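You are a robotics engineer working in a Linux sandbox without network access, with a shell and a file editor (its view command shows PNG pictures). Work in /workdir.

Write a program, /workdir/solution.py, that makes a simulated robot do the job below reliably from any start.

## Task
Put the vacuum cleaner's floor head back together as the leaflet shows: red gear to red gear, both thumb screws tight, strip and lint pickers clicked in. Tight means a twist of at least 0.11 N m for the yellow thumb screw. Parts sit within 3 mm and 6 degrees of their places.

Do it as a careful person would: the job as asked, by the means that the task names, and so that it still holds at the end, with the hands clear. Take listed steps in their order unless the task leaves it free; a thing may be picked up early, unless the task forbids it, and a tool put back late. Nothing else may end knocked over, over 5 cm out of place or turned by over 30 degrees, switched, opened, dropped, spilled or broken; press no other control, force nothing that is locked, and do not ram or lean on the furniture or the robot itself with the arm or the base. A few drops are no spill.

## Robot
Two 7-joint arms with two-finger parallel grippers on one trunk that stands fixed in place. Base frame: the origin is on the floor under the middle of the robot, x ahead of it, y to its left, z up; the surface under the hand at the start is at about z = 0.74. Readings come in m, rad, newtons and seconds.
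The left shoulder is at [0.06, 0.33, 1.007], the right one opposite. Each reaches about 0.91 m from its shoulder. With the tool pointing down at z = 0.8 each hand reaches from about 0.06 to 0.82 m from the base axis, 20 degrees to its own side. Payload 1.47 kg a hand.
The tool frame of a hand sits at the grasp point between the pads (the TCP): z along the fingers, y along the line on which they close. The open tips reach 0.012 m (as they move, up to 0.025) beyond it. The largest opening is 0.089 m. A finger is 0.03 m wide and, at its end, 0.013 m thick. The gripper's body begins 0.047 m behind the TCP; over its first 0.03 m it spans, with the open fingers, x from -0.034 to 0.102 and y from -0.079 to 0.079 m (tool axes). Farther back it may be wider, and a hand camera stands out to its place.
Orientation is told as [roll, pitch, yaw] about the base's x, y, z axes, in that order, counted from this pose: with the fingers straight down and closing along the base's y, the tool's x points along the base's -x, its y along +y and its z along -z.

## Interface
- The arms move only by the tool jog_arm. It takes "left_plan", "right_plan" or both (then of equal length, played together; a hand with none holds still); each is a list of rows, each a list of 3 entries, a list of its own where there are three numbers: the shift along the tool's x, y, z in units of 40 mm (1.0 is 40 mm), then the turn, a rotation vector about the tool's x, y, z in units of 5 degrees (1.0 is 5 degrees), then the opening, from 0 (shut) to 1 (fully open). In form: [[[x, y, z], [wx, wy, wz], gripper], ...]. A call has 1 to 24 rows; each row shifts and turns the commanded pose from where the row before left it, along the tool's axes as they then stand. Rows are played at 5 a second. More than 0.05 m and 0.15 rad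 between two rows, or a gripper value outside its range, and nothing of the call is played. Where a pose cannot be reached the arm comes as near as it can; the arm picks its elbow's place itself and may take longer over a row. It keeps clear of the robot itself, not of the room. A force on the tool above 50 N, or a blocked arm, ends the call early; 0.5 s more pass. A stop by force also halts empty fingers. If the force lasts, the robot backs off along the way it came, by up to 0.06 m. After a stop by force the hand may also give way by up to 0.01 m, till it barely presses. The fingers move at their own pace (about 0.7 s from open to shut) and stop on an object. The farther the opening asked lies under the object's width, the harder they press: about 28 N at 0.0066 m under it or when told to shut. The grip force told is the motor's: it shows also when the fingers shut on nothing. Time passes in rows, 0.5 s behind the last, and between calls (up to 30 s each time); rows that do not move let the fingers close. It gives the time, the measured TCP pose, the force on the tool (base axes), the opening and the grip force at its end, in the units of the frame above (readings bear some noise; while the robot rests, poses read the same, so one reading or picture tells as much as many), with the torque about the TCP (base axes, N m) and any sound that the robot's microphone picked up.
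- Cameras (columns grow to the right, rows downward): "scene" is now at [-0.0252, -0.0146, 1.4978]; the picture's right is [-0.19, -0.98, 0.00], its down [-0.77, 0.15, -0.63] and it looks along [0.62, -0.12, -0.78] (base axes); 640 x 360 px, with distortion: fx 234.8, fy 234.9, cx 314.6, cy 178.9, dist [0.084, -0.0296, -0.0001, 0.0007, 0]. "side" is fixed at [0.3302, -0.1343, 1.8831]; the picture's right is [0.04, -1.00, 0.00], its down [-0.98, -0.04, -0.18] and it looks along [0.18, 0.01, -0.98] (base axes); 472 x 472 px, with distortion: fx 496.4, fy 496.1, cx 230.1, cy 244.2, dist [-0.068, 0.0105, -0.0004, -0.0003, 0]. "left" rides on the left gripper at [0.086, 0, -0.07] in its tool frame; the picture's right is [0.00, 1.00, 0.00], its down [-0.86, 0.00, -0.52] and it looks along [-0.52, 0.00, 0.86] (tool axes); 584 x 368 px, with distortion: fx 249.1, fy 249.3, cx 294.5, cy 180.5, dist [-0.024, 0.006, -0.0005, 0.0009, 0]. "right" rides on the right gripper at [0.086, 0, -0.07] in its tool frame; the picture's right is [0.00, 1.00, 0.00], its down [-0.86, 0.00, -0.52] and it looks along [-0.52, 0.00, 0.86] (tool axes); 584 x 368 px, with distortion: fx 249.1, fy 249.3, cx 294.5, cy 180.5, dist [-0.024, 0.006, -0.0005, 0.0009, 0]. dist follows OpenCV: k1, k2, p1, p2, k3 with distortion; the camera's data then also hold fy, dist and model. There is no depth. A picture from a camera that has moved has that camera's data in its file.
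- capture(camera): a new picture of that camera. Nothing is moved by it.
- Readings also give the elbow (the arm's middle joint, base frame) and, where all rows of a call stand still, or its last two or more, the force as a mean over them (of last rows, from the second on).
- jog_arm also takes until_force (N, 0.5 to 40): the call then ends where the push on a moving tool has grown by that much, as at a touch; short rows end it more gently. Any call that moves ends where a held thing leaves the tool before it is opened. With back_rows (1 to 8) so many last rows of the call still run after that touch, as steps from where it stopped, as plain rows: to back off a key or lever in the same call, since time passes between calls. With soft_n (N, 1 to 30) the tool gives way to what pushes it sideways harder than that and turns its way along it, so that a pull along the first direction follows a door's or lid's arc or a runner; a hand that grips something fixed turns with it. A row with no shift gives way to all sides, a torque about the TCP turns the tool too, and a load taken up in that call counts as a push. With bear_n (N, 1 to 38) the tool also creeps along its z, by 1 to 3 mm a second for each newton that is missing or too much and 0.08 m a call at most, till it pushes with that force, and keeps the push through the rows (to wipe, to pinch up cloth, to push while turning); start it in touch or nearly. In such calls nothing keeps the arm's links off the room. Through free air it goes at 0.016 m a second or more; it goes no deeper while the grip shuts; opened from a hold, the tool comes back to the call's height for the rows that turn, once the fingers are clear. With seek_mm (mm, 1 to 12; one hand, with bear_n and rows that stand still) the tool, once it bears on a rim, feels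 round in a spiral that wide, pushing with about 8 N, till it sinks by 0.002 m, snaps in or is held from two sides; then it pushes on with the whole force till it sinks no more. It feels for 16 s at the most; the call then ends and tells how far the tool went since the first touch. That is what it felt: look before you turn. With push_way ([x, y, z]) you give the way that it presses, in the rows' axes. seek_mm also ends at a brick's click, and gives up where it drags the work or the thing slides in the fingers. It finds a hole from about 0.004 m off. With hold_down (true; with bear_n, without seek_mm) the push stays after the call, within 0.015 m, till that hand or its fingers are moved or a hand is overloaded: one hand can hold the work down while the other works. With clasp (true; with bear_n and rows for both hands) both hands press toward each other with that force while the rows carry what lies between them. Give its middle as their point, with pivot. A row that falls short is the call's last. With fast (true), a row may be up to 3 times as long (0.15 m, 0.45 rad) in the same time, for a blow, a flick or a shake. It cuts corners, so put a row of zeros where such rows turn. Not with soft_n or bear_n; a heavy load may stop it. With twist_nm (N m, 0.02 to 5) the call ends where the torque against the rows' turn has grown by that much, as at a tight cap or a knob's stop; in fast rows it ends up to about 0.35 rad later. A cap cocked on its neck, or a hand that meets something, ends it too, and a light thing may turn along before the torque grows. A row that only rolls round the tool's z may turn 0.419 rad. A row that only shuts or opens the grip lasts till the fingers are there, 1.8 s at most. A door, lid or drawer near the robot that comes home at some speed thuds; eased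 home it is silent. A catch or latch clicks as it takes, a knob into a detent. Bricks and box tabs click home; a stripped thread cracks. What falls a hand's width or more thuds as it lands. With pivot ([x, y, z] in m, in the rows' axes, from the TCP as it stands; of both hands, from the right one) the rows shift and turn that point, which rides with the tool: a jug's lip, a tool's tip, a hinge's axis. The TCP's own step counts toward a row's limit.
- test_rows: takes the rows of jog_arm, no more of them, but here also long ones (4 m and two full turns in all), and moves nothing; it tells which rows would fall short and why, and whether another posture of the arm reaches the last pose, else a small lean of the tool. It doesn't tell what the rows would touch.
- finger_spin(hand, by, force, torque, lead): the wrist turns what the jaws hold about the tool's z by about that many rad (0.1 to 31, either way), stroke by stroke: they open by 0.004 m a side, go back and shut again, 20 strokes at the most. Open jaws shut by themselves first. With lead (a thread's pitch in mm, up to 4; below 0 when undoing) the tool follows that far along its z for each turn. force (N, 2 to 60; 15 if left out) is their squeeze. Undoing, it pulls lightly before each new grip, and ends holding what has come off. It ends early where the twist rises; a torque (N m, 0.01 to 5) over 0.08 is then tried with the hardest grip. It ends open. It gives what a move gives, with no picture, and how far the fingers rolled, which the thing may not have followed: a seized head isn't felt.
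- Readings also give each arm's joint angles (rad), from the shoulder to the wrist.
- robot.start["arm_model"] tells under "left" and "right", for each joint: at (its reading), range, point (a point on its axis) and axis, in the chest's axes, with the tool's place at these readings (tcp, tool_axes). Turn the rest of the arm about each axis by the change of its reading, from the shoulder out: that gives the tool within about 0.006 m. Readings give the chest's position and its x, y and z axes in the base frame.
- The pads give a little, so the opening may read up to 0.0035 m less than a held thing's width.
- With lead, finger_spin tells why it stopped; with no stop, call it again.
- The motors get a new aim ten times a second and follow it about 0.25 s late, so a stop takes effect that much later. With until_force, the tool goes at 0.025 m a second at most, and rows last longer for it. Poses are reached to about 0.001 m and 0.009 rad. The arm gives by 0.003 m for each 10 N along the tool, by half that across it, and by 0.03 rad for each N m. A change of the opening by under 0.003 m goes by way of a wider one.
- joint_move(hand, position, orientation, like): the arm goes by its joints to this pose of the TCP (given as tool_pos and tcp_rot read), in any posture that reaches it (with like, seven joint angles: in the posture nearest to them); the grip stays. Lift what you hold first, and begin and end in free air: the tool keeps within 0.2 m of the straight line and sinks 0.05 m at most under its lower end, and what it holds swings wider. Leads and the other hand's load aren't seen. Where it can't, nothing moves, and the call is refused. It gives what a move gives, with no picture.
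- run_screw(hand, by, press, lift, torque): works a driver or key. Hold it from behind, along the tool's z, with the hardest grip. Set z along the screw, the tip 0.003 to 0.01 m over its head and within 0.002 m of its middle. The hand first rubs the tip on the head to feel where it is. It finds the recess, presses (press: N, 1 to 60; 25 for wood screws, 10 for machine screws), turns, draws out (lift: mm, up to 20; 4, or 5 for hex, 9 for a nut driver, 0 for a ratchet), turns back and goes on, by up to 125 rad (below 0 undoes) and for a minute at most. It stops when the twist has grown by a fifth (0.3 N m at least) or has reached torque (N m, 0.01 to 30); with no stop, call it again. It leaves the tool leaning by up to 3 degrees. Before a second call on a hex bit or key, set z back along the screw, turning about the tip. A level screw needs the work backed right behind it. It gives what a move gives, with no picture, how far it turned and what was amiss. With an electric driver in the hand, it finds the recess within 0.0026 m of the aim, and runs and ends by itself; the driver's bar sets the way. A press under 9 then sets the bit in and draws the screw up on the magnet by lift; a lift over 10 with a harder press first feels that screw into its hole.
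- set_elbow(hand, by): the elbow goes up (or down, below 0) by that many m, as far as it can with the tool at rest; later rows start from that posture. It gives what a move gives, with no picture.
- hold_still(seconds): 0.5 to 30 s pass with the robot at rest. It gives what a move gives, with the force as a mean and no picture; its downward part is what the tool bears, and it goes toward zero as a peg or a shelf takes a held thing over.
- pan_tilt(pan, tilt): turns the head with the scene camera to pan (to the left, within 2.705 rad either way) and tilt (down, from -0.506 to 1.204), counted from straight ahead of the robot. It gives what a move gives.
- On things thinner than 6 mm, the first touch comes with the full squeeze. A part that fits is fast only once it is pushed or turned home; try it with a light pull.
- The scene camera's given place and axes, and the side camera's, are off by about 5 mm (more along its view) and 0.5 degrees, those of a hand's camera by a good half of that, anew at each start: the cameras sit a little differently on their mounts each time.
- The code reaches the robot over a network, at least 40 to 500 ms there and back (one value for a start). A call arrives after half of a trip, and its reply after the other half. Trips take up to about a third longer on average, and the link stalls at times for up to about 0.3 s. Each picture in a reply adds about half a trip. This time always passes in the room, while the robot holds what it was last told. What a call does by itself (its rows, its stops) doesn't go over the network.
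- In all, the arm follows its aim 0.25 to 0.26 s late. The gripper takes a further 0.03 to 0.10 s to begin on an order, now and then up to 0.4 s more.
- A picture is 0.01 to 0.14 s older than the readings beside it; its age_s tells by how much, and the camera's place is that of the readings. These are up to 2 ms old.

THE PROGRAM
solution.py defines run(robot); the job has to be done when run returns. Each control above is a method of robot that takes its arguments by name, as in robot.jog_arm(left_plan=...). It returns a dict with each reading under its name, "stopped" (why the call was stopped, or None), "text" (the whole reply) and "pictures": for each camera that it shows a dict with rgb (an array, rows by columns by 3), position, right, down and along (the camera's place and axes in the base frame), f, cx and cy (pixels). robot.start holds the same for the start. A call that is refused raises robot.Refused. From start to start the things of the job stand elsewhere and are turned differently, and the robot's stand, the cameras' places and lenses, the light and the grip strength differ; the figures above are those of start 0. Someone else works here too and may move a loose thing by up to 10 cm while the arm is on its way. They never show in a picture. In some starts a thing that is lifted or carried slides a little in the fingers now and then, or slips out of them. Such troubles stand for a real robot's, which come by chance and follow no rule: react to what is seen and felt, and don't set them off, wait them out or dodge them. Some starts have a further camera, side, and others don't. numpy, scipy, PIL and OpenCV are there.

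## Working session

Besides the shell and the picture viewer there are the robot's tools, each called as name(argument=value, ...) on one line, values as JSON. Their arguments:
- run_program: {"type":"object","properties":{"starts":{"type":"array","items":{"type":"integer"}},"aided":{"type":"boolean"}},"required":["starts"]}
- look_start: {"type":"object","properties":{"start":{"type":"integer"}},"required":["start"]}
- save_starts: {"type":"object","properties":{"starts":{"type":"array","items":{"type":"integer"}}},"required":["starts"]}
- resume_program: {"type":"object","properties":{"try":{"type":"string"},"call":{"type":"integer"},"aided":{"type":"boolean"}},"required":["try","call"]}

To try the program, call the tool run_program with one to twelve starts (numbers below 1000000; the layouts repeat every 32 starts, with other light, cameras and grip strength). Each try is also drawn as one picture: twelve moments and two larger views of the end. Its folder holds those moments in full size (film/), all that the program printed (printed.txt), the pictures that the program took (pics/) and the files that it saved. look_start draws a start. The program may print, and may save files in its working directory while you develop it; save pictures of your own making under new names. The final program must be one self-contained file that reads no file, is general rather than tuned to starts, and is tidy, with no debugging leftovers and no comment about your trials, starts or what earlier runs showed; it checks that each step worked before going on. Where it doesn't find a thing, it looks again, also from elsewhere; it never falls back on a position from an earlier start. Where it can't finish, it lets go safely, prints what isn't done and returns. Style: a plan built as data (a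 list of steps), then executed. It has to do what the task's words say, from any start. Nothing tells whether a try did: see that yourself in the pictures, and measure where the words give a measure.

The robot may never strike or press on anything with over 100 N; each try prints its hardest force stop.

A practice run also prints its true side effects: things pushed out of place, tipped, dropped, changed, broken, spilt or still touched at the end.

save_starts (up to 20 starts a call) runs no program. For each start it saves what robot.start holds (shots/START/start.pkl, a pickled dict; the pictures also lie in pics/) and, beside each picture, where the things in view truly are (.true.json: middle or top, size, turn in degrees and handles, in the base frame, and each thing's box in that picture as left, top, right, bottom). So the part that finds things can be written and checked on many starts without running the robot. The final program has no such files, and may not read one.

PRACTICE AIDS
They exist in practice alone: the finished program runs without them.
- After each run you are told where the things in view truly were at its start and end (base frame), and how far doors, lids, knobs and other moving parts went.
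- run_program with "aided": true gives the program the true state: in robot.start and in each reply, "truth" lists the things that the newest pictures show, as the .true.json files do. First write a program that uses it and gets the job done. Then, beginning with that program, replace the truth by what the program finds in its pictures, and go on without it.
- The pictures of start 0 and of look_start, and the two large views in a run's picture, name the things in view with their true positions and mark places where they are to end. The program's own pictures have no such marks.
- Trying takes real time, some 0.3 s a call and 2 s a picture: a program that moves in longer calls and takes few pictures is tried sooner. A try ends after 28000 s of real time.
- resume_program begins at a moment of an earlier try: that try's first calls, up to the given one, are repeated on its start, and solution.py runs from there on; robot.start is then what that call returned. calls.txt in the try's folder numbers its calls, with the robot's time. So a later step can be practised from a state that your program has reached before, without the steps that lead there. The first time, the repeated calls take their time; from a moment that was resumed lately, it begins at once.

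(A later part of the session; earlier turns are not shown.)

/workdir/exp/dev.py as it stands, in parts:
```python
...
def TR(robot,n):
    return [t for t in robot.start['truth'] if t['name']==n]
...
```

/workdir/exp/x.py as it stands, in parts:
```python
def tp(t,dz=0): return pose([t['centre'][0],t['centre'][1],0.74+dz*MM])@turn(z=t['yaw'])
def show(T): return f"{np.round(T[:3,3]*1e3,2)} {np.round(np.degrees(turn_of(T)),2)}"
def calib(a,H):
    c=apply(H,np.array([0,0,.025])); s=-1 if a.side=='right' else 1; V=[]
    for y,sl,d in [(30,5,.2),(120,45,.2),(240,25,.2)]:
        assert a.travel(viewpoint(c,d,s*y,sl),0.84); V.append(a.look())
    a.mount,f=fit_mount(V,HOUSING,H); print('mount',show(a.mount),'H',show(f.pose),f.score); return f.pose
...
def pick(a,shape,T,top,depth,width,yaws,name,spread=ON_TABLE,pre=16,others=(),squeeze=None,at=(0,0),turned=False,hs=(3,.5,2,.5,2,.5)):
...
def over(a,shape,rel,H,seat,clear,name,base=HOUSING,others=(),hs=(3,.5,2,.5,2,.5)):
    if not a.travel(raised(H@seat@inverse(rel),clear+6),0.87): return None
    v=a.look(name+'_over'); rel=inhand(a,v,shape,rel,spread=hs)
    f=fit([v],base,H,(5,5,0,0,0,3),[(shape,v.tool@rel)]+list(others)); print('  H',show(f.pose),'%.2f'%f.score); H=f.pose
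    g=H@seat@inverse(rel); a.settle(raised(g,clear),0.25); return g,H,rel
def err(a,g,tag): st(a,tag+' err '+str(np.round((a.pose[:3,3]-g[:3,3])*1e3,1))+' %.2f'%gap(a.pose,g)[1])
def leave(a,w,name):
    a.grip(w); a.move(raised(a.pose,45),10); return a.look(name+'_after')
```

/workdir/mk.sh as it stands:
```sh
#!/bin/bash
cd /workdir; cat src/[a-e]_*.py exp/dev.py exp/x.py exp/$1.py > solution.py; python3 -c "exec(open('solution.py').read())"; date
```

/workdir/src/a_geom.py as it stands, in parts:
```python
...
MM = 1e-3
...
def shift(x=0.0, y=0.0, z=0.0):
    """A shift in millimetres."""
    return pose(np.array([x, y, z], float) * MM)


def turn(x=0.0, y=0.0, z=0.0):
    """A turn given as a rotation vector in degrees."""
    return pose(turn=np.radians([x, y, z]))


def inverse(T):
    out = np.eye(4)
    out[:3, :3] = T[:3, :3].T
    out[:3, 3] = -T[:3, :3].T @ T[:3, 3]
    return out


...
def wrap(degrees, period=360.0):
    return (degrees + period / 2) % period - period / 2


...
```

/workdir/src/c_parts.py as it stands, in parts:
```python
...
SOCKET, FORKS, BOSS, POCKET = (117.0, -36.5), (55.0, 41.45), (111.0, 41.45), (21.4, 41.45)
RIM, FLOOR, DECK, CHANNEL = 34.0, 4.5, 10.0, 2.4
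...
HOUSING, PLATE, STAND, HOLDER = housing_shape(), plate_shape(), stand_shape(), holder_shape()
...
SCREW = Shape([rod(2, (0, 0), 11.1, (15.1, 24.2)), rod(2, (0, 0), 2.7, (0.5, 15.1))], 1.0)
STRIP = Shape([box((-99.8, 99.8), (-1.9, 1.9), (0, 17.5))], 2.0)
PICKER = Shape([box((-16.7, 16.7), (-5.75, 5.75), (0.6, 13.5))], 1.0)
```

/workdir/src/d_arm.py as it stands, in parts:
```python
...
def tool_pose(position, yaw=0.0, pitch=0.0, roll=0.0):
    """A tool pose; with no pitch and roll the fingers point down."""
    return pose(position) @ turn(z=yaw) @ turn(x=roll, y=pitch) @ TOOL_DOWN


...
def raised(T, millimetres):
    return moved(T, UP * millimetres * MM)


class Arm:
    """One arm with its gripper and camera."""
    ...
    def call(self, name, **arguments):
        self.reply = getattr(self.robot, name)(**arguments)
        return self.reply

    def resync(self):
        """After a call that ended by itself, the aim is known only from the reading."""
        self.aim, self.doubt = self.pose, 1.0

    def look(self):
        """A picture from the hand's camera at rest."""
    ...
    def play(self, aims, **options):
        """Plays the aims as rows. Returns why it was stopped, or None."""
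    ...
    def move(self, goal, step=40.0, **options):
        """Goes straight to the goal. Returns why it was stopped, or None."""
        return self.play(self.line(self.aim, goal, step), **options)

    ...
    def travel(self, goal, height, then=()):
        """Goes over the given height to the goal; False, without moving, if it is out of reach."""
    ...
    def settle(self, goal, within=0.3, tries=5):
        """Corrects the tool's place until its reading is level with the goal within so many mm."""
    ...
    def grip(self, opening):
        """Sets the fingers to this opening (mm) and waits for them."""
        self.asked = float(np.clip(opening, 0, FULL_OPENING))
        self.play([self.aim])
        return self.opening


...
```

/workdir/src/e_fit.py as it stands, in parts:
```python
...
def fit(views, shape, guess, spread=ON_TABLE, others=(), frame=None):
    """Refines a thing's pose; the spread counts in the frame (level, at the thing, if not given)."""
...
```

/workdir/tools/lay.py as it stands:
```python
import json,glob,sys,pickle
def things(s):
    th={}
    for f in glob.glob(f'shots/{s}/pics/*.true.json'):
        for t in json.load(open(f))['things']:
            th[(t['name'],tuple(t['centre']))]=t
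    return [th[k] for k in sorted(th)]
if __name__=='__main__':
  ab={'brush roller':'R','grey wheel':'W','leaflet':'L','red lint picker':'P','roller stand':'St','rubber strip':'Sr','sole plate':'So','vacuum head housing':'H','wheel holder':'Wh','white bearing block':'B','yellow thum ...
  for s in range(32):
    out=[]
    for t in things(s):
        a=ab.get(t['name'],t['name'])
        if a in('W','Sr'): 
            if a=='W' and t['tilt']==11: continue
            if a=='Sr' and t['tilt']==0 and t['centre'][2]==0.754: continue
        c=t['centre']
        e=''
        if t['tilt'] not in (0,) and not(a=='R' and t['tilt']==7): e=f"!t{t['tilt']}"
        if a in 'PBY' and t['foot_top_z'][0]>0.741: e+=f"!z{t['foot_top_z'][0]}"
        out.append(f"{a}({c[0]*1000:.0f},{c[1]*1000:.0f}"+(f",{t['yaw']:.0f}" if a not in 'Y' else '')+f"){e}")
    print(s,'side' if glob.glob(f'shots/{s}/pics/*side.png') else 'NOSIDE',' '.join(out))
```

View /workdir/runs/011_start30/film.png

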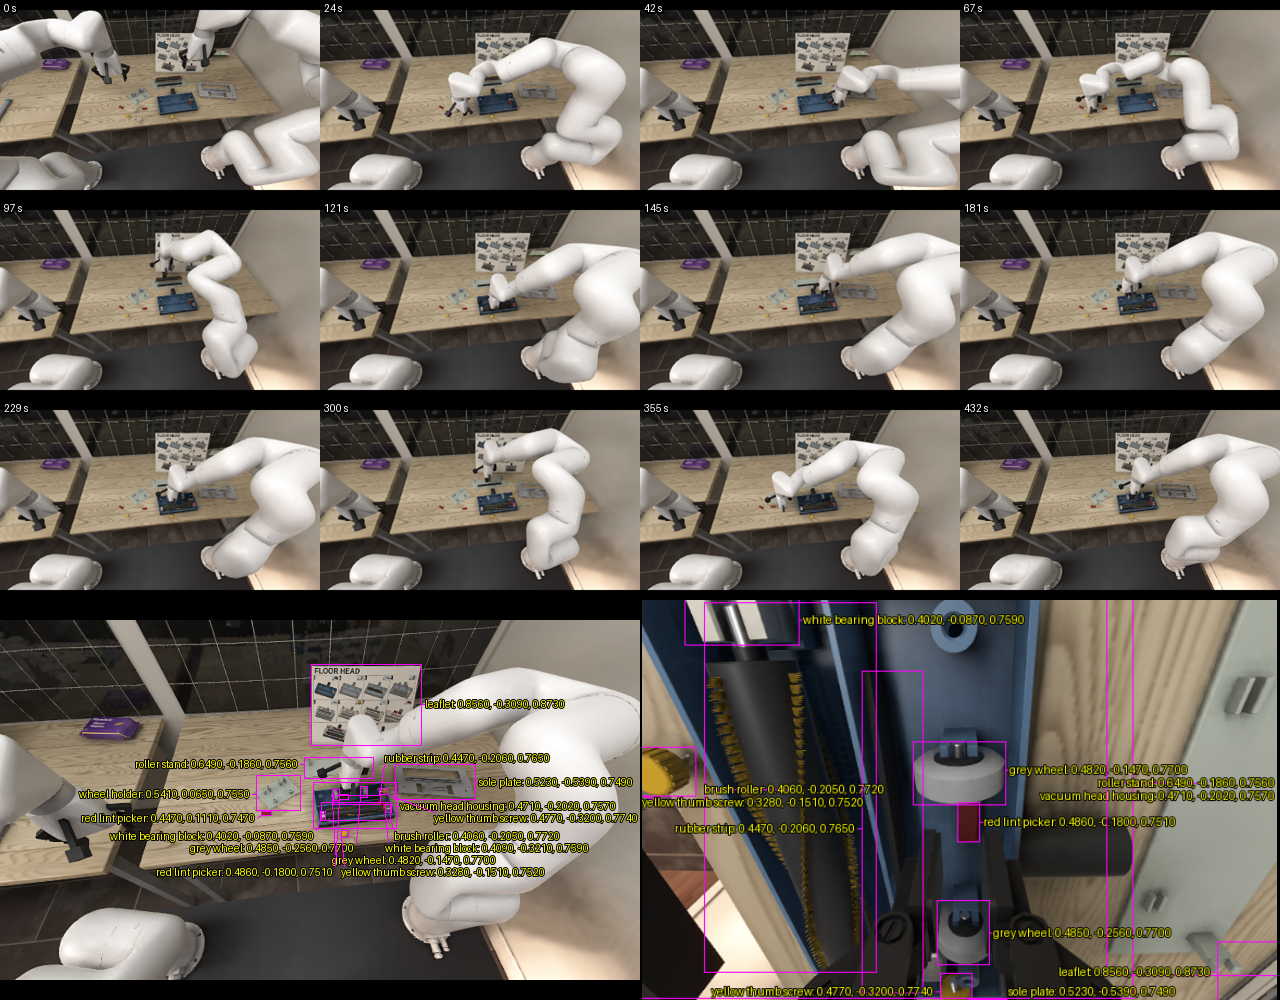

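```bash
cd /workdir
python3 tools/lay.py | sed -n '5p;20p;31p'
cat > exp/e8.py <<'E'
def extra(r): return [l for l in r['text'].split('\n') if not l.startswith(('left_','right_','chest','head pan'))]
def run(robot):
    L,R=Arm(robot,'left'),Arm(robot,'right')
    L.travel(tool_pose((0.3,0.45,0.95),20),0.9)
    H=calib(R,tp(TR(robot,'vacuum head housing')[0])@shift(y=-28.5))
    a=R
    t=TR(robot,'sole plate')[0]
    rel,yaw=pick(a,PLATE,tp(t),17.7,6.7,11.5,(0,),'S',(8,8,0,0,0,3),pre=12,at=(-45,CHANNEL))
    seat=shift(z=27)
    g,H,rel=over(a,PLATE,rel,H,seat,22,'S'); err(a,g,' hover')
    a.move(raised(g,-2),2,until_force=8); err(a,g,' pushed')
    v=leave(a,22,'S'); f=fit([v],PLATE,H@seat,(3,3,3,2,2,2)); print('  placed',show(inverse(H@seat)@f.pose),f.score)
    P=H@seat
    near=lambda n: sorted(TR(robot,n),key=lambda t:np.hypot(t['centre'][0]-.06,t['centre'][1]+.33))
    for k,t in enumerate(near('yellow thumb screw')[:1]):
        rel,yaw=pick(a,SCREW,tp(dict(t,yaw=-90)),24.5,8,22,(0,),f'Y{k}',(8,8,0,0,0,0),pre=14,hs=(3,.5,2,0,0,0))
        seat=shift((1,-1)[k]*BOSS[0],BOSS[1],DECK-15)
        g,P,rel=over(a,SCREW,rel,P,seat,19,f'Y{k}',PLATE,hs=(3,.5,2,0,0,0)); err(a,g,' hover')
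        a.move(raised(g,-2),2,until_force=5); err(a,g,' pushed')
        v=a.look('Y_in'); f=fit([v],SCREW,P@seat,(2,2,10,0,0,0)); print('  placed',show(inverse(P@seat)@f.pose),f.score)
        a.grip(30); 
        v=a.look('Y_free'); f=fit([v],SCREW,P@seat,(2,2,10,0,0,0)); print('  placed',show(inverse(P@seat)@f.pose),f.score)
        a.settle(raised(g,(inverse(P@seat)@f.pose)[2,3]/MM+0.5),.3)
        for i in range(5):
            r=a.call('finger_spin',hand='right',by=12.6,force=15,torque=0.14,lead=1.0); a.resync(); print(extra(r)); err(a,g,' spun')
            a.asked=32
            v=a.look(f'Y_spun{i}'); f=fit([v],SCREW,P@seat,(2,2,10,0,0,0)); print('  placed',show(inverse(P@seat)@f.pose),f.score)
            if r['fingers rolled']<12: break
    a.move(raised(a.pose,45),10)
    t=TR(robot,'rubber strip')[0]
    rel,yaw=pick(a,STRIP,tp(t,5),17.8,8,4,(0,),'T',(8,8,1,0,0,3),pre=12,at=(-25,0))
    seat=shift(0,CHANNEL,DECK)
    g,P,rel=over(a,STRIP,rel,P,seat,12,'T',PLATE); err(a,g,' hover')
    a.move(raised(g,-2),2,until_force=4); err(a,g,' pushed'); a.look('T_in')
    for F in (6,12,18):
        a.play([a.aim]*5,bear_n=F); err(a,g,f' bear {F}')
    a.move(raised(a.pose,3),2); err(a,g,' eased')
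    v=leave(a,10,'T'); f=fit([v],STRIP,P@seat,(3,2,5,0,2,1),[(PLATE,P)]); print('  placed',show(inverse(P@seat)@f.pose),f.score)
    for k,t in enumerate(near('red lint picker')[:1]):
        rel,yaw=pick(a,PICKER,tp(t),13.7,7,12,sorted((0,180),key=lambda y:abs(wrap(t['yaw']+y+90))),f'P{k}',turned=True)
        s=(1,-1)[k]
        seat=shift(s*POCKET[0],POCKET[1],DECK)@turn(z=(0 if s<0 else 180))
        g,P,rel=over(a,PICKER,rel,P,seat,8,f'P{k}',PLATE); err(a,g,' hover')
        a.move(raised(g,-2),2,until_force=4); err(a,g,' pushed'); a.look(f'P{k}_in')
        for F in (6,12,18):
            a.play([a.aim]*5,bear_n=F); err(a,g,f' bear {F}')
        a.move(raised(a.pose,3),2); err(a,g,' eased')
        v=leave(a,18,f'P{k}'); f=fit([v],PICKER,P@seat,(2,2,4,2,2,2),[(PLATE,P)]); print('  placed',show(inverse(P@seat)@f.pose),f.score)
E
./mk.sh e8
```

```text
4 side R(717,-277,-89) P(439,7,-93) P(489,-43,37) St(696,-278,-89) So(551,-582,-29) H(500,-246,-93) Wh(589,5,-96) B(387,24,178) B(474,23,35) Y(704,-60) Y(799,0)
19 side R(668,-258,-94) L(839,-221,-91) P(396,-42,-110) P(421,147,82) St(647,-256,-94) So(510,-580,29) H(455,-247,-90) Wh(501,18,-81) B(345,14,-50) B(611,61,95) Y(318,-195) Y(627,-57)
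30 side R(671,-185,-89) P(420,29,84) P(450,195,52) St(649,-186,-89) So(523,-539,78) H(460,-203,-88) Wh(542,66,-59) B(335,68,-25) B(415,90,-101) Y(328,-151) Y(373,146)
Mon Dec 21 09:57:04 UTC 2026
```

run_program(starts=[19,4], aided=true)

```text
start 19: the program ran to its end; ended at 194 s after 173 calls; force stops 0; side effects: none; picture: runs/012_start19/film.png
truly, at the start (base frame, m): vacuum head housing middle [0.455, -0.247, 0.757], turned -90.0 degrees; brush roller middle [0.668, -0.258, 0.77], turned -94.0 degrees; sole plate middle [0.51, -0.58, 0.749], turned 29.0 degrees; white bearing block middle [0.345, 0.014, 0.755], turned -50.0 degrees; grey wheel middle [0.519, 0.056, 0.768], turned -81.0 degrees; white bearing block middle [0.611, 0.061, 0.755], turned 95.0 degrees; grey wheel middle [0.53, -0.013, 0.768], turned -81.0 degrees; rubber strip middle [0.617, -0.254, 0.754], turned -94.0 degrees; yellow thumb screw middle [0.627, -0.057, 0.752], turned 8.0 degrees; red lint picker middle [0.421, 0.147, 0.747], turned 82.0 degrees; yellow thumb screw middle [0.318, -0.195, 0.752], turned -44.0 degrees; red lint picker middle [0.396, -0.042, 0.747], turned -110.0 degrees; roller stand middle [0.647, -0.256, 0.756], turned -94.0 degrees; wheel holder middle [0.501, 0.018, 0.755], turned -81.0 degrees; leaflet middle [0.839, -0.221, 0.873], turned -91.0 degrees
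truly, at the end (base frame, m): vacuum head housing middle [0.455, -0.247, 0.757], turned -90.0 degrees; brush roller middle [0.669, -0.257, 0.77], turned -94.0 degrees; sole plate middle [0.437, -0.248, 0.776], turned -89.0 degrees; white bearing block middle [0.345, 0.014, 0.755], turned -50.0 degrees; grey wheel middle [0.519, 0.056, 0.768], turned -81.0 degrees; white bearing block middle [0.611, 0.061, 0.755], turned 95.0 degrees; grey wheel middle [0.53, -0.013, 0.768], turned -81.0 degrees; rubber strip middle [0.439, -0.248, 0.786], turned -89.0 degrees; yellow thumb screw middle [0.627, -0.057, 0.752], turned 8.0 degrees; red lint picker middle [0.421, 0.147, 0.747], turned 82.0 degrees; yellow thumb screw middle [0.474, -0.399, 0.752], turned -25.0 degrees; red lint picker middle [0.479, -0.267, 0.786], turned 91.0 degrees; roller stand middle [0.647, -0.256, 0.756], turned -94.0 degrees; wheel holder middle [0.501, 0.018, 0.755], turned -81.0 degrees; leaflet middle [0.839, -0.221, 0.873], turned -91.0 degrees
 -89.4 [0.6 0.1] F [0.3 0.7 0.7] T [-0.04, 0.01, -0.01] w 3.7 18.9 ["stopped in row 3 (right hand): the force on the tool changed by as much as was asked; the commanded pose now lies on the row's line, as far along as the tool got"]
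 bear 6 err [0.2 0.1 4.3] 0.15 t 138.8 [ 435.7 -223.7  811. ] yaw -89.5 [0.7 0.1] F [-0.6 -0.6  3.4] T [-0.02, 0.03, -0.08] w 3.7 19.1 ['heard: snap']
 bear 12 err [0.2 0.1 4.3] 0.15 t 140.6 [ 435.7 -223.7  811. ] yaw -89.5 [0.7 0.1] F [-3.  -1.6 11. ] T [-0.07, 0.09, -0.03] w 3.7 18.5 
 bear 18 err [1.  0.3 4.3] 0.13 t 142.3 [ 436.5 -223.5  811. ] yaw -89.5 [ 0.6 -0. ] F [-5.9 -2.4 17.7] T [-0.19, 0.16, -0.02] w 3.7 19.3 
 eased err [0.9 0.2 4.3] 0.24 t 143.4 [ 436.4 -223.6  811. ] yaw -89.4 [0.8 0.1] F [ 0.3 -0.5  3.3] T [0.01, -0.04, 0.02] w 3.7 19.1 
  placed [0.49 2.55 5.26] [-0.45  0.    0.57] 0.47083255773767474
P0 found [397.46 -38.9  740.  ] [  -0.     -0.   -111.87] 0.50
 down t 161.6 [398.4 -37.8 771.5] yaw -111.8 [-0.2  0.2] F [-0.3 -0.6 -0.3] T [0.01, -0.01, 0.0] w 27.9 0.1 
 shut t 162.9 [398.3 -38.  771.4] yaw -111.8 [-0.2  0.2] F [-0.1  0.2  0.2] T [0.01, 0.0, -0.01] w 11.9 21.2 
 up t 164.2 [396.4 -39.2 797. ] yaw -111.7 [-0.1 -0.1] F [0.1 0.3 0.6] T [0.0, 0.02, 0.01] w 11.9 20.8 
  inhand change [1.41 0.48 0.03] [-0.01  0.3  -0.05] score 0.47
  inhand change [-4.48  0.4   1.68] [ 0.05  0.63 -0.22] score 0.44
  H [ 434.57 -246.09  761.86] [  0.     0.   -88.47] 0.49
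 hover err [-0.4 -0.2  8. ] 0.25 t 179.4 [ 476.7 -271.1  812.9] yaw 91.3 [-0.  -0.9] F [-0.1 -0.3  0.2] T [0.0, -0.02, -0.02] w 11.9 21.5 
 pushed err [-0.3  0.3  6.3] 0.25 t 180.7 [ 476.8 -270.6  811.2] yaw 91.3 [-0.  -0.9] F [0.  0.3 0.9] T [0.05, -0.01, 0.02] w 11.9 20.1 ["stopped in row 3 (right hand): the force on the tool changed by as much as was asked; the commanded pose now lies on the row's line, as far along as the tool got"]
 bear 6 err [0.4 0.1 6.3] 0.41 t 183.9 [ 477.5 -270.8  811.2] yaw 91.3 [-0.  -1.1] F [-1.5  0.   5.6] T [0.06, 0.06, 0.05] w 11.9 21.1 
 bear 12 err [ 1.2 -0.3  6. ] 0.61 t 185.6 [ 478.3 -271.2  810.9] yaw 91.3 [-0.2 -1.3] F [-2.2 -0.3 11. ] T [0.22, 0.06, 0.04] w 11.9 20.9 
 bear 18 err [ 1.8 -0.6  4.6] 0.77 t 187.3 [ 478.9 -271.5  809.5] yaw 91.0 [-0.2 -1.4] F [-4.  -0.4 16.2] T [0.24, 0.08, -0.05] w 11.9 20.8 
 eased err [ 1.8 -0.8  4.2] 0.50 t 188.4 [ 478.9 -271.7  809.1] yaw 91.3 [-0.1 -1.2] F [-0.7 -1.   8.3] T [0.15, 0.02, -0.04] w 11.9 20.9 
  placed [-1.36 -0.92  4.79] [ 1.08 -0.08  0.41] 0.7396443640914937

start 4: the program ran to its end; ended at 335 s after 164 calls; force stops 0; side effects: none; picture: runs/012_start4/film.png
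truly, at the start (base frame, m): vacuum head housing middle [0.5, -0.246, 0.757], turned -93.0 degrees; brush roller middle [0.717, -0.277, 0.77], turned -89.0 degrees; sole plate middle [0.551, -0.582, 0.749], turned -29.0 degrees; white bearing block middle [0.387, 0.024, 0.755], turned 178.0 degrees; grey wheel middle [0.616, 0.038, 0.768], turned -96.0 degrees; white bearing block middle [0.474, 0.023, 0.755], turned 35.0 degrees; grey wheel middle [0.609, -0.032, 0.768], turned -96.0 degrees; rubber strip middle [0.666, -0.278, 0.754], turned -89.0 degrees; yellow thumb screw middle [0.799, 0.0, 0.752], turned -161.0 degrees; red lint picker middle [0.439, 0.007, 0.747], turned -93.0 degrees; yellow thumb screw middle [0.704, -0.06, 0.752], turned -18.0 degrees; red lint picker middle [0.489, -0.043, 0.747], turned 37.0 degrees; wheel holder middle [0.589, 0.005, 0.755], turned -96.0 degrees; roller stand middle [0.696, -0.278, 0.756], turned -89.0 degrees
truly, at the end (base frame, m): vacuum head housing middle [0.499, -0.248, 0.757], turned -94.0 degrees; brush roller middle [0.717, -0.277, 0.77], turned -89.0 degrees; sole plate middle [0.471, -0.245, 0.776], turned -94.0 degrees; white bearing block middle [0.387, 0.024, 0.755], turned 178.0 degrees; grey wheel middle [0.616, 0.038, 0.768], turned -96.0 degrees; white bearing block middle [0.475, 0.023, 0.755], turned 35.0 degrees; grey wheel middle [0.609, -0.032, 0.768], turned -96.0 degrees; rubber strip middle [0.473, -0.246, 0.786], turned -94.0 degrees; yellow thumb screw middle [0.799, 0.0, 0.752], turned -161.0 degrees; red lint picker middle [0.51, -0.27, 0.784], turned 87.0 degrees; yellow thumb screw middle [0.504, -0.359, 0.775], turned -94.0 degrees; red lint picker middle [0.489, -0.043, 0.747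], turned 37.0 degrees; roller stand middle [0.696, -0.278, 0.756], turned -89.0 degrees; wheel holder middle [0.589, 0.005, 0.755], turned -96.0 degrees; leaflet middle [0.892, -0.312, 0.873], turned -91.0 degrees
  1.1  0.3] T [0.06, 0.01, 0.01] w 4.0 25.8 ["stopped in row 6 (right hand): the force on the tool changed by as much as was asked; the commanded pose now lies on the row's line, as far along as the tool got"]
 bear 6 err [0.4 0.6 2. ] 0.71 t 286.7 [ 474.9 -218.   815.7] yaw -94.0 [ 0.  -3.9] F [-0.5 -0.6  4.7] T [0.4, 0.03, 0.06] w 4.0 25.4 
 bear 12 err [ 0.5  0.7 -2.7] 0.63 t 288.3 [ 475.  -217.9  811. ] yaw -94.1 [-0.1 -4. ] F [-1.6 -1.1  8.6] T [0.33, -0.02, -0.01] w 4.0 25.7 ['heard: snap']
 bear 18 err [ 0.5  0.8 -2.7] 0.45 t 290.0 [ 475.  -217.8  811. ] yaw -94.1 [ 0.1 -4.2] F [-5.6 -0.7 17.4] T [0.2, 0.11, 0.0] w 4.0 25.6 
 eased err [ 0.3  0.8 -2.7] 0.36 t 291.2 [ 474.8 -217.8  811. ] yaw -94.0 [ 0.2 -4.3] F [-3.3  0.7 13.5] T [0.07, 0.09, -0.04] w 4.0 25.8 
  placed [-0.82 -0.26  8.63] [ 1.02  0.07 -0.02] 0.7339861907401852
P0 found [439.55   6.88 740.  ] [ -0.    -0.   -92.93] 0.81
 down t 307.8 [440.2   7.6 771.6] yaw -93.0 [-0.2  0.2] F [ 0.2  0.5 -0.7] T [0.0, 0.0, 0.0] w 27.7 0.0 
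 shut t 309.0 [440.2   7.7 771.6] yaw -93.0 [-0.2  0.2] F [-0.  0.  0.] T [-0.03, 0.01, -0.01] w 12.1 27.5 
 up t 310.3 [439.1   7.1 801.5] yaw -93.0 [-0.2  0.2] F [ 0.3 -0.2 -0.6] T [0.0, 0.01, -0.03] w 12.1 27.8 
  inhand change [-1.98  0.39  1.98] [ 0.04 -0.24 -0.04] score 0.88
  inhand change [ 0.42 -0.13  1.14] [-0.08  2.03  0.24] score 0.62
  H [ 470.08 -244.54  767.49] [ -0.    -0.   -93.65] 0.62
 hover err [ 0.2 -0.2  7.6] 0.18 t 320.8 [ 509.7 -271.7  819.8] yaw 86.6 [-0.2 -1.4] F [0.9 0.8 0.3] T [-0.02, 0.0, -0.01] w 10.7 28.2 
 pushed err [0.3 0.9 0.5] 0.28 t 322.6 [ 509.8 -270.6  812.7] yaw 86.7 [-0.2 -1.4] F [ 0.   1.6 -0.3] T [0.05, -0.01, 0.0] w 10.7 27.9 ["stopped in row 5 (right hand): the force on the tool changed by as much as was asked; the commanded pose now lies on the row's line, as far along as the tool got"]
 bear 6 err [ 0.1  0.3 -1.7] 0.57 t 325.4 [ 509.6 -271.2  810.5] yaw 86.7 [-0.2 -1. ] F [-0.8  1.8  3.6] T [-0.21, 0.08, -0.03] w 10.7 27.6 ['heard: snap']
 bear 12 err [ 0.1  0.3 -1.7] 0.52 t 327.1 [ 509.6 -271.2  810.5] yaw 86.7 [-0.2 -1.1] F [-4.7  1.  11.2] T [-0.15, 0.16, -0.01] w 10.7 28.0 
 bear 18 err [ 0.7  0.4 -1.4] 0.52 t 328.7 [ 510.2 -271.1  810.8] yaw 86.7 [-0.2 -1.1] F [-7.1  0.3 17.2] T [-0.14, 0.2, -0.01] w 10.7 27.8 
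 eased err [ 0.8  0.5 -1.4] 0.77 t 329.7 [ 510.3 -271.   810.8] yaw 86.6 [-0.4 -0.8] F [-5.5  2.2 11.7] T [-0.41, 0.18, -0.08] w 10.7 28.0 
  placed [-0.2  -0.63 -2.56] [0.42 2.01 0.98] 0.7481056779357114
```

```bash
cd /workdir; for s in 19 4; do echo == $s; sed 's/\["stopped in row.*/STOP/' runs/012_start$s/printed.txt | cut -c1-330 | head -52; done; ls -l --time-style=full-iso runs/012_start*/printed.txt
```

```text
== 19
mount [ 3.04 -4.04 -1.68] [ 0.    0.28 -1.04] H [ 426.51 -246.78  734.86] [  0.     0.   -88.49] 0.5159833374209056
S found [ 509.84 -582.8   740.  ] [ 0.   0.  29.8] 0.43
 down t 35.6 [ 470.2 -602.6  775.4] yaw 29.8 [0.1 0.2] F [ 0.5 -0.4  0.1] T [0.03, 0.01, 0.03] w 23.6 0.1 
 shut t 36.9 [ 470.1 -602.8  775.4] yaw 29.8 [-0.2 -0.1] F [ 0.  -0.2  0.3] T [0.0, -0.04, 0.02] w 12.0 21.3 
 up t 38.2 [ 469.9 -603.2  805.5] yaw 29.8 [-0.1 -0. ] F [ 0.7  0.1 -1.5] T [-0.02, -0.02, -0.02] w 12.0 20.8 
  inhand change [-0.5  -0.32  3.34] [-0.05 -0.96  0.54] score 0.29
  inhand change [-2.18  0.17  1.68] [ 0.27  2.44 -0.13] score 0.33
  H [ 427.8  -247.4   734.86] [  0.     0.   -88.65] 0.80
 hover err [ 0.2 -0.1 21.6] 0.28 t 53.9 [ 429.3 -199.8  823.8] yaw -88.3 [-0.  -1.3] F [ 0.   0.5 -1. ] T [0.08, -0.01, -0.02] w 11.3 20.7 
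 pushed err [ 0.6 -0.5  3.1] 0.27 t 57.0 [ 429.7 -200.2  805.3] yaw -88.4 [-0.1 -1.7] F [-0.1 -0.1  1.9] T [0.0, 0.06, 0.01] w 11.3 20.3 STOP
  placed [1.44 3.03 0.96] [ 1.55 -1.71  0.92] 0.3887547584274011
Y0 found [ 318.41 -192.95  740.  ] [  0.   0. -90.] 0.42
 down t 77.0 [ 318.4 -193.7  781.9] yaw -90.0 [-0. -0.] F [-0.1 -1.1  0. ] T [0.03, 0.0, -0.02] w 36.3 0.0 
 shut t 78.1 [ 318.5 -193.7  782. ] yaw -90.0 [-0. -0.] F [-0.2 -0.2  0.4] T [-0.01, -0.01, 0.02] w 21.9 20.5 
 up t 79.4 [ 319.7 -192.6  810.6] yaw -90.0 [0.1 0.1] F [-0.2 -0.4 -0.4] T [0.0, 0.0, 0.0] w 21.9 21.1 
  inhand change [ 0.63 -0.61  0.06] [ 0. -0.  0.] score 0.46
  inhand change [ 2.31  0.37 -0.54] [-0.  0.  0.] score 0.39
  H [ 428.49 -250.28  761.86] [  0.     0.   -87.74] 0.32
 hover err [ 1.8 -1.1 20.4] 0.92 t 90.8 [ 476.6 -364.3  818.8] yaw -87.8 [ 0.9 -0.1] F [-0.4  0.8 22.6] T [0.0, -0.02, 0.0] w 21.9 20.7 
 pushed err [ 1.4 -3.2  6.4] 0.94 t 93.4 [ 476.2 -366.4  804.8] yaw -87.9 [ 0.9 -0.2] F [-0.5 -0.4  2.1] T [-0.02, 0.05, -0.01] w 21.6 21.4 STOP
  placed [ 0.39  2.65 -4.67] [0. 0. 0.] 0.1350527170385173
  placed [ 0.23 -0.73  6.83] [0. 0. 0.] 0.09551821191611995
['t: 105.3', 'fingers rolled: 0.0', 'strokes: 0', 'stopped: the jaws are shut, and hold nothing']
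 spun err [-0.3 -0.1  7.1] 0.25 t 105.3 [ 474.5 -363.3  805.5] yaw -87.9 [0.1 0.2] F [-0.3 -0.   0.2] T [-0.02, -0.03, 0.02] w 0.0 15.9 ['fingers rolled: 0.0', 'strokes: 0', 'stopped: the jaws are shut, and hold nothing']
  placed [ 0.32 -2.04  6.31] [0. 0. 0.] 0.10356739397268766
T found [ 617.73 -255.3   744.54] [ -0.    -0.   -93.22] 0.48
 down t 121.4 [ 619.  -230.4  778.9] yaw -93.1 [-0.2 -0.1] F [-0.2  0.   0.5] T [0.0, 0.0, -0.02] w 15.8 0.0 
 shut t 122.5 [ 619.  -230.3  778.9] yaw -93.3 [-0.2 -0.1] F [-0.2  0.1  0. ] T [0.02, -0.02, -0.13] w 3.7 19.3 
 up t 123.8 [ 620.  -229.7  808.7] yaw -93.1 [-0.1 -0.1] F [ 0.4 -0.6 -0.6] T [0.04, 0.05, -0.03] w 3.7 19.0 
  inhand change [ 0.39 -0.4   0.11] [ 0.48 -0.5   0.2 ] score 0.50
  inhand change [0.49 0.05 0.35] [ 0.27  0.32 -0.01] score 0.50
  H [ 433.36 -247.93  761.86] [  0.     0.   -89.53] 0.29
 hover err [ 0.2 -0.2 12.4] 0.13 t 134.4 [ 435.7 -224.   819.1] yaw -89.4 [0.7 0.1] F [ 0.2 -0.5 -0.7] T [0.03, 0.03, 0.01] w 3.7 18.7 
 pushed err [ 0.1 -0.2 10. ] 0.08 t 135.7 [ 435.6 -224.   816.7] yaw -89.4 [0.6 0.1] F [0.3 0.7 0.7] T [-0.04, 0.01, -0.01] w 3.7 18.9 STOP
 bear 6 err [0.2 0.1 4.3] 0.15 t 138.8 [ 435.7 -223.7  811. ] yaw -89.5 [0.7 0.1] F [-0.6 -0.6  3.4] T [-0.02, 0.03, -0.08] w 3.7 19.1 ['heard: snap']
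 bear 12 err [0.2 0.1 4.3] 0.15 t 140.6 [ 435.7 -223.7  811. ] yaw -89.5 [0.7 0.1] F [-3.  -1.6 11. ] T [-0.07, 0.09, -0.03] w 3.7 18.5 
 bear 18 err [1.  0.3 4.3] 0.13 t 142.3 [ 436.5 -223.5  811. ] yaw -89.5 [ 0.6 -0. ] F [-5.9 -2.4 17.7] T [-0.19, 0.16, -0.02] w 3.7 19.3 
 eased err [0.9 0.2 4.3] 0.24 t 143.4 [ 436.4 -223.6  811. ] yaw -89.4 [0.8 0.1] F [ 0.3 -0.5  3.3] T [0.01, -0.04, 0.02] w 3.7 19.1 
  placed [0.49 2.55 5.26] [-0.45  0.    0.57] 0.47083255773767474
P0 found [397.46 -38.9  740.  ] [  -0.     -0.   -111.87] 0.50
 down t 161.6 [398.4 -37.8 771.5] yaw -111.8 [-0.2  0.2] F [-0.3 -0.6 -0.3] T [0.01, -0.01, 0.0] w 27.9 0.1 
 shut t 162.9 [398.3 -38.  771.4] yaw -111.8 [-0.2  0.2] F [-0.1  0.2  0.2] T [0.01, 0.0, -0.01] w 11.9 21.2 
 up t 164.2 [396.4 -39.2 797. ] yaw -111.7 [-0.1 -0.1] F [0.1 0.3 0.6] T [0.0, 0.02, 0.01] w 11.9 20.8 
  inhand change [1.41 0.48 0.03] [-0.01  0.3  -0.05] score 0.47
  inhand change [-4.48  0.4   1.68] [ 0.05  0.63 -0.22] score 0.44
  H [ 434.57 -246.09  761.86] [  0.     0.   -88.47] 0.49
 hover err [-0.4 -0.2  8. ] 0.25 t 179.4 [ 476.7 -271.1  812.9] yaw 91.3 [-0.  -0.9] F [-0.1 -0.3  0.2] T [0.0, -0.02, -0.02] w 11.9 21.5 
 pushed err [-0.3  0.3  6.3] 0.25 t 180.7 [ 476.8 -270.6  811.2] yaw 91.3 [-0.  -0.9] F [0.  0.3 0.9] T [0.05, -0.01, 0.02] w 11.9 20.1 STOP
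 bear 6 err [0.4 0.1 6.3] 0.41 t 183.9 [ 477.5 -270.8  811.2] yaw 91.3 [-0.  -1.1] F [-1.5  0.   5.6] T [0.06, 0.06, 0.05] w 11.9 21.1 
 bear 12 err [ 1.2 -0.3  6. ] 0.61 t 185.6 [ 478.3 -271.2  810.9] yaw 91.3 [-0.2 -1.3] F [-2.2 -0.3 11. ] T [0.22, 0.06, 0.04] w 11.9 20.9 
 bear 18 err [ 1.8 -0.6  4.6] 0.77 t 187.3 [ 478.9 -271.5  809.5] yaw 91.0 [-0.2 -1.4] F [-4.  -0.4 16.2] T [0.24, 0.08, -0.05] w 11.9 20.8 
 eased err [ 1.8 -0.8  4.2] 0.50 t 188.4 [ 478.9 -271.7  809.1] yaw 91.3 [-0.1 -1.2] F [-0.7 -1.   8.3] T [0.15, 0.02, -0.04] w 11.9 20.9 
== 4
mount [ 0.16 -0.24  1.42] [-0.06  0.34 -0.46] H [ 471.37 -244.16  740.49] [ -0.    -0.   -93.04] 0.7354821888859858
S found [ 550.66 -581.83  740.  ] [  0.     0.   -29.16] 0.68
 down t 39.2 [ 512.2 -557.6  776.1] yaw -29.0 [ 0.1 -0. ] F [ 0.2 -0.4 -0.3] T [0.0, 0.0, 0.03] w 23.5 0.0 
 shut t 40.4 [ 512.2 -557.6  776.1] yaw -29.5 [ 0.1 -0. ] F [-0.2  0.1 -0.1] T [-0.01, -0.09, -0.01] w 12.0 27.9 
 up t 41.6 [ 512.  -557.8  806.1] yaw -29.5 [0.1 0.1] F [-0.3  0.5 -0.6] T [0.02, 0.04, 0.0] w 12.0 28.0 
  inhand change [-0.31 -0.06 -0.72] [ 0.07 -0.18  0.12] score 0.69
  inhand change [-0.06  0.06 -0.05] [ 0.09 -0.08 -0.05] score 0.71
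  H [ 471.32 -243.55  740.49] [ -0.    -0.   -93.02] 0.81
 hover err [ 0.4 -0.  22. ] 0.40 t 53.3 [ 476.5 -198.1  824.8] yaw -93.4 [-0.1  0.2] F [-0.8 -1.1 -1.5] T [0.04, 0.02, -0.01] w 11.5 27.9 
 pushed err [ 1.2 -0.3  0.2] 0.30 t 56.5 [ 477.3 -198.4  803. ] yaw -93.3 [ 0.4 -0. ] F [-2.3 -0.4  3.8] T [-0.32, 0.06, 0.03] w 11.5 27.7 
  placed [0.14 0.8  0.29] [-0.17 -0.03 -0.06] 0.7450119434189124
Y0 found [703.43 -60.32 740.  ] [  0.   0. -90.] 0.75
 down t 75.9 [703.2 -60.2 781. ] yaw -89.9 [-0.1 -0.2] F [ 0.7  0.7 -0.8] T [-0.03, -0.01, -0.01] w 36.2 0.0 
 shut t 77.2 [703.4 -60.4 781.2] yaw -89.9 [-0.1 -0.2] F [-0.1 -0.2  0.1] T [-0.01, 0.0, -0.03] w 22.1 27.7 
 up t 78.4 [703.9 -61.1 811.5] yaw -89.9 [-0.1 -0.2] F [ 0.1 -0.8 -0.2] T [0.0, 0.0, 0.0] w 22.1 27.5 
  inhand change [-1.22 -0.19  1.06] [ 0. -0. -0.] score 0.76
  inhand change [ 0.15 -0.01 -0.09] [-0. -0.  0.] score 0.77
  H [ 471.34 -244.22  767.49] [ -0.    -0.   -93.07] 0.72
 hover err [ 0.2 -0.5 19. ] 0.21 t 89.6 [ 507.2 -356.8  823.7] yaw -93.1 [-0.2 -0.1] F [-0.3  0.8 -0.7] T [0.03, -0.01, 0.03] w 22.1 28.2 
 pushed err [ 0.1 -0.5  5.6] 0.21 t 91.8 [ 507.1 -356.8  810.3] yaw -93.1 [-0.2 -0.1] F [-0.4 -0.2 -2.5] T [-0.02, -0.03, -0.01] w 22.1 27.7 STOP
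  placed [0.44 0.37 7.14] [0. 0. 0.] 0.7060524031429426
  placed [-0.1   0.34  6.06] [0. 0. 0.] 0.8019473467662686
['t: 138.9', 'fingers rolled: 12.601', 'strokes: 5']
 spun err [-0.  -0.4  5.2] 177.99 t 138.9 [ 507.  -356.7  809.9] yaw 85.0 [0.5 0.6] F [-0.3  0.   0. ] T [0.03, -0.02, 0.0] w 32.3 0.0 ['fingers rolled: 12.601', 'strokes: 5']
  placed [-1.51 -0.2   3.52] [0. 0. 0.] 0.7509755042596249
['t: 189.1', 'fingers rolled: 12.601', 'strokes: 5']
 spun err [-0.2 -1.4  3.2] 175.70 t 189.1 [ 506.8 -357.7  807.9] yaw 82.7 [0.4 0.5] F [-0.1 -0.1  0.1] T [-0.02, -0.03, 0.01] w 32.3 0.1 ['fingers rolled: 12.601', 'strokes: 5']
  placed [-0.24  0.01  1.56] [0. 0. 0.] 0.7843808650259076
['t: 238.9', 'fingers rolled: 12.601', 'strokes: 5']
 spun err [-2.6 -1.9  1.3] 173.35 t 238.9 [ 504.4 -358.2  806. ] yaw 80.4 [0.4 0.3] F [ 0.  0. -0.] T [-0.01, -0.01, -0.01] w 32.3 0.0 ['fingers rolled: 12.601', 'strokes: 5']
  placed [ 0.05 -2.15 -0.37] [0. 0. 0.] 0.7980672594961553
['t: 253.2', 'fingers rolled: 1.1', 'strokes: 3', 'stopped: the twist at the wrist rose to the torque asked for']
 spun err [-3.  -1.5  1.2] 102.13 t 253.2 [ 504.  -357.8  805.9] yaw 9.2 [-0.2  0.4] F [-0.  -0.3  0. ] T [0.0, -0.01, -0.03] w 32.3 0.0 ['fingers rolled: 1.1', 'strokes: 3', 'stopped: the twist at the wrist rose to the torque asked for']
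  placed [ 0.6  -1.79 -0.91] [0. 0. 0.] 0.7559127034402531
T found [ 665.97 -278.82  745.23] [  0.     0.   -88.35] 0.83
 down t 268.9 [ 665.5 -254.   779.6] yaw -88.5 [0.1 0.2] F [0.  0.5 0.3] T [0.03, -0.02, 0.01] w 15.7 0.1 
 shut t 270.0 [ 665.5 -253.8  779.6] yaw -88.5 [-0.2 -0.3] F [-0.2 -0.2  0.3] T [-0.02, -0.02, 0.0] w 4.0 26.1 
 up t 271.4 [ 666.1 -253.8  810.1] yaw -88.6 [-0.1 -0.3] F [-0.9 -0.6 -0.1] T [0.01, 0.0, 0.01] w 4.0 25.5 
  inhand change [-0.44  0.15  1.72] [ 0.13  0.7  -0.13] score 0.76
  inhand change [ 1.22 -0.14  0.07] [0.09 3.61 0.06] score 0.74
  H [ 470.25 -244.19  767.49] [ -0.    -0.   -93.68] 0.68
 hover err [-0.3  0.7 11. ] 0.29 t 282.0 [ 474.2 -217.9  824.7] yaw -93.7 [-0.  -4.4] F [ 0.2 -0.2  0. ] T [0.01, 0.03, 0.01] w 4.0 25.6 
 pushed err [0.3 0.  3. ] 0.37 t 283.8 [ 474.8 -218.6  816.7] yaw -93.7 [-0.  -4.3] F [-0.8  1.1  0.3] T [0.06, 0.01, 0.01] w 4.0 25.8 STOP
 bear 6 err [0.4 0.6 2. ] 0.71 t 286.7 [ 474.9 -218.   815.7] yaw -94.0 [ 0.  -3.9] F [-0.5 -0.6  4.7] T [0.4, 0.03, 0.06] w 4.0 25.4 
 bear 12 err [ 0.5  0.7 -2.7] 0.63 t 288.3 [ 475.  -217.9  811. ] yaw -94.1 [-0.1 -4. ] F [-1.6 -1.1  8.6] T [0.33, -0.02, -0.01] w 4.0 25.7 ['heard: snap']
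 bear 18 err [ 0.5  0.8 -2.7] 0.45 t 290.0 [ 475.  -217.8  811. ] yaw -94.1 [ 0.1 -4.2] F [-5.6 -0.7 17.4] T [0.2, 0.11, 0.0] w 4.0 25.6 
 eased err [ 0.3  0.8 -2.7] 0.36 t 291.2 [ 474.8 -217.8  811. ] yaw -94.0 [ 0.2 -4.3] F [-3.3  0.7 13.5] T [0.07, 0.09, -0.04] w 4.0 25.8 
  placed [-0.82 -0.26  8.63] [ 1.02  0.07 -0.02] 0.7339861907401852
P0 found [439.55   6.88 740.  ] [ -0.    -0.   -92.93] 0.81
 down t 307.8 [440.2   7.6 771.6] yaw -93.0 [-0.2  0.2] F [ 0.2  0.5 -0.7] T [0.0, 0.0, 0.0] w 27.7 0.0 
 shut t 309.0 [440.2   7.7 771.6] yaw -93.0 [-0.2  0.2] F [-0.  0.  0.] T [-0.03, 0.01, -0.01] w 12.1 27.5 
 up t 310.3 [439.1   7.1 801.5] yaw -93.0 [-0.2  0.2] F [ 0.3 -0.2 -0.6] T [0.0, 0.01, -0.03] w 12.1 27.8 
-rw-r--r-- 1 agent agent 5991 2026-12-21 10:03:01.021959416 +0000 runs/012_start19/printed.txt
-rw-r--r-- 1 agent agent 6744 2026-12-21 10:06:20.521967777 +0000 runs/012_start4/printed.txt
```

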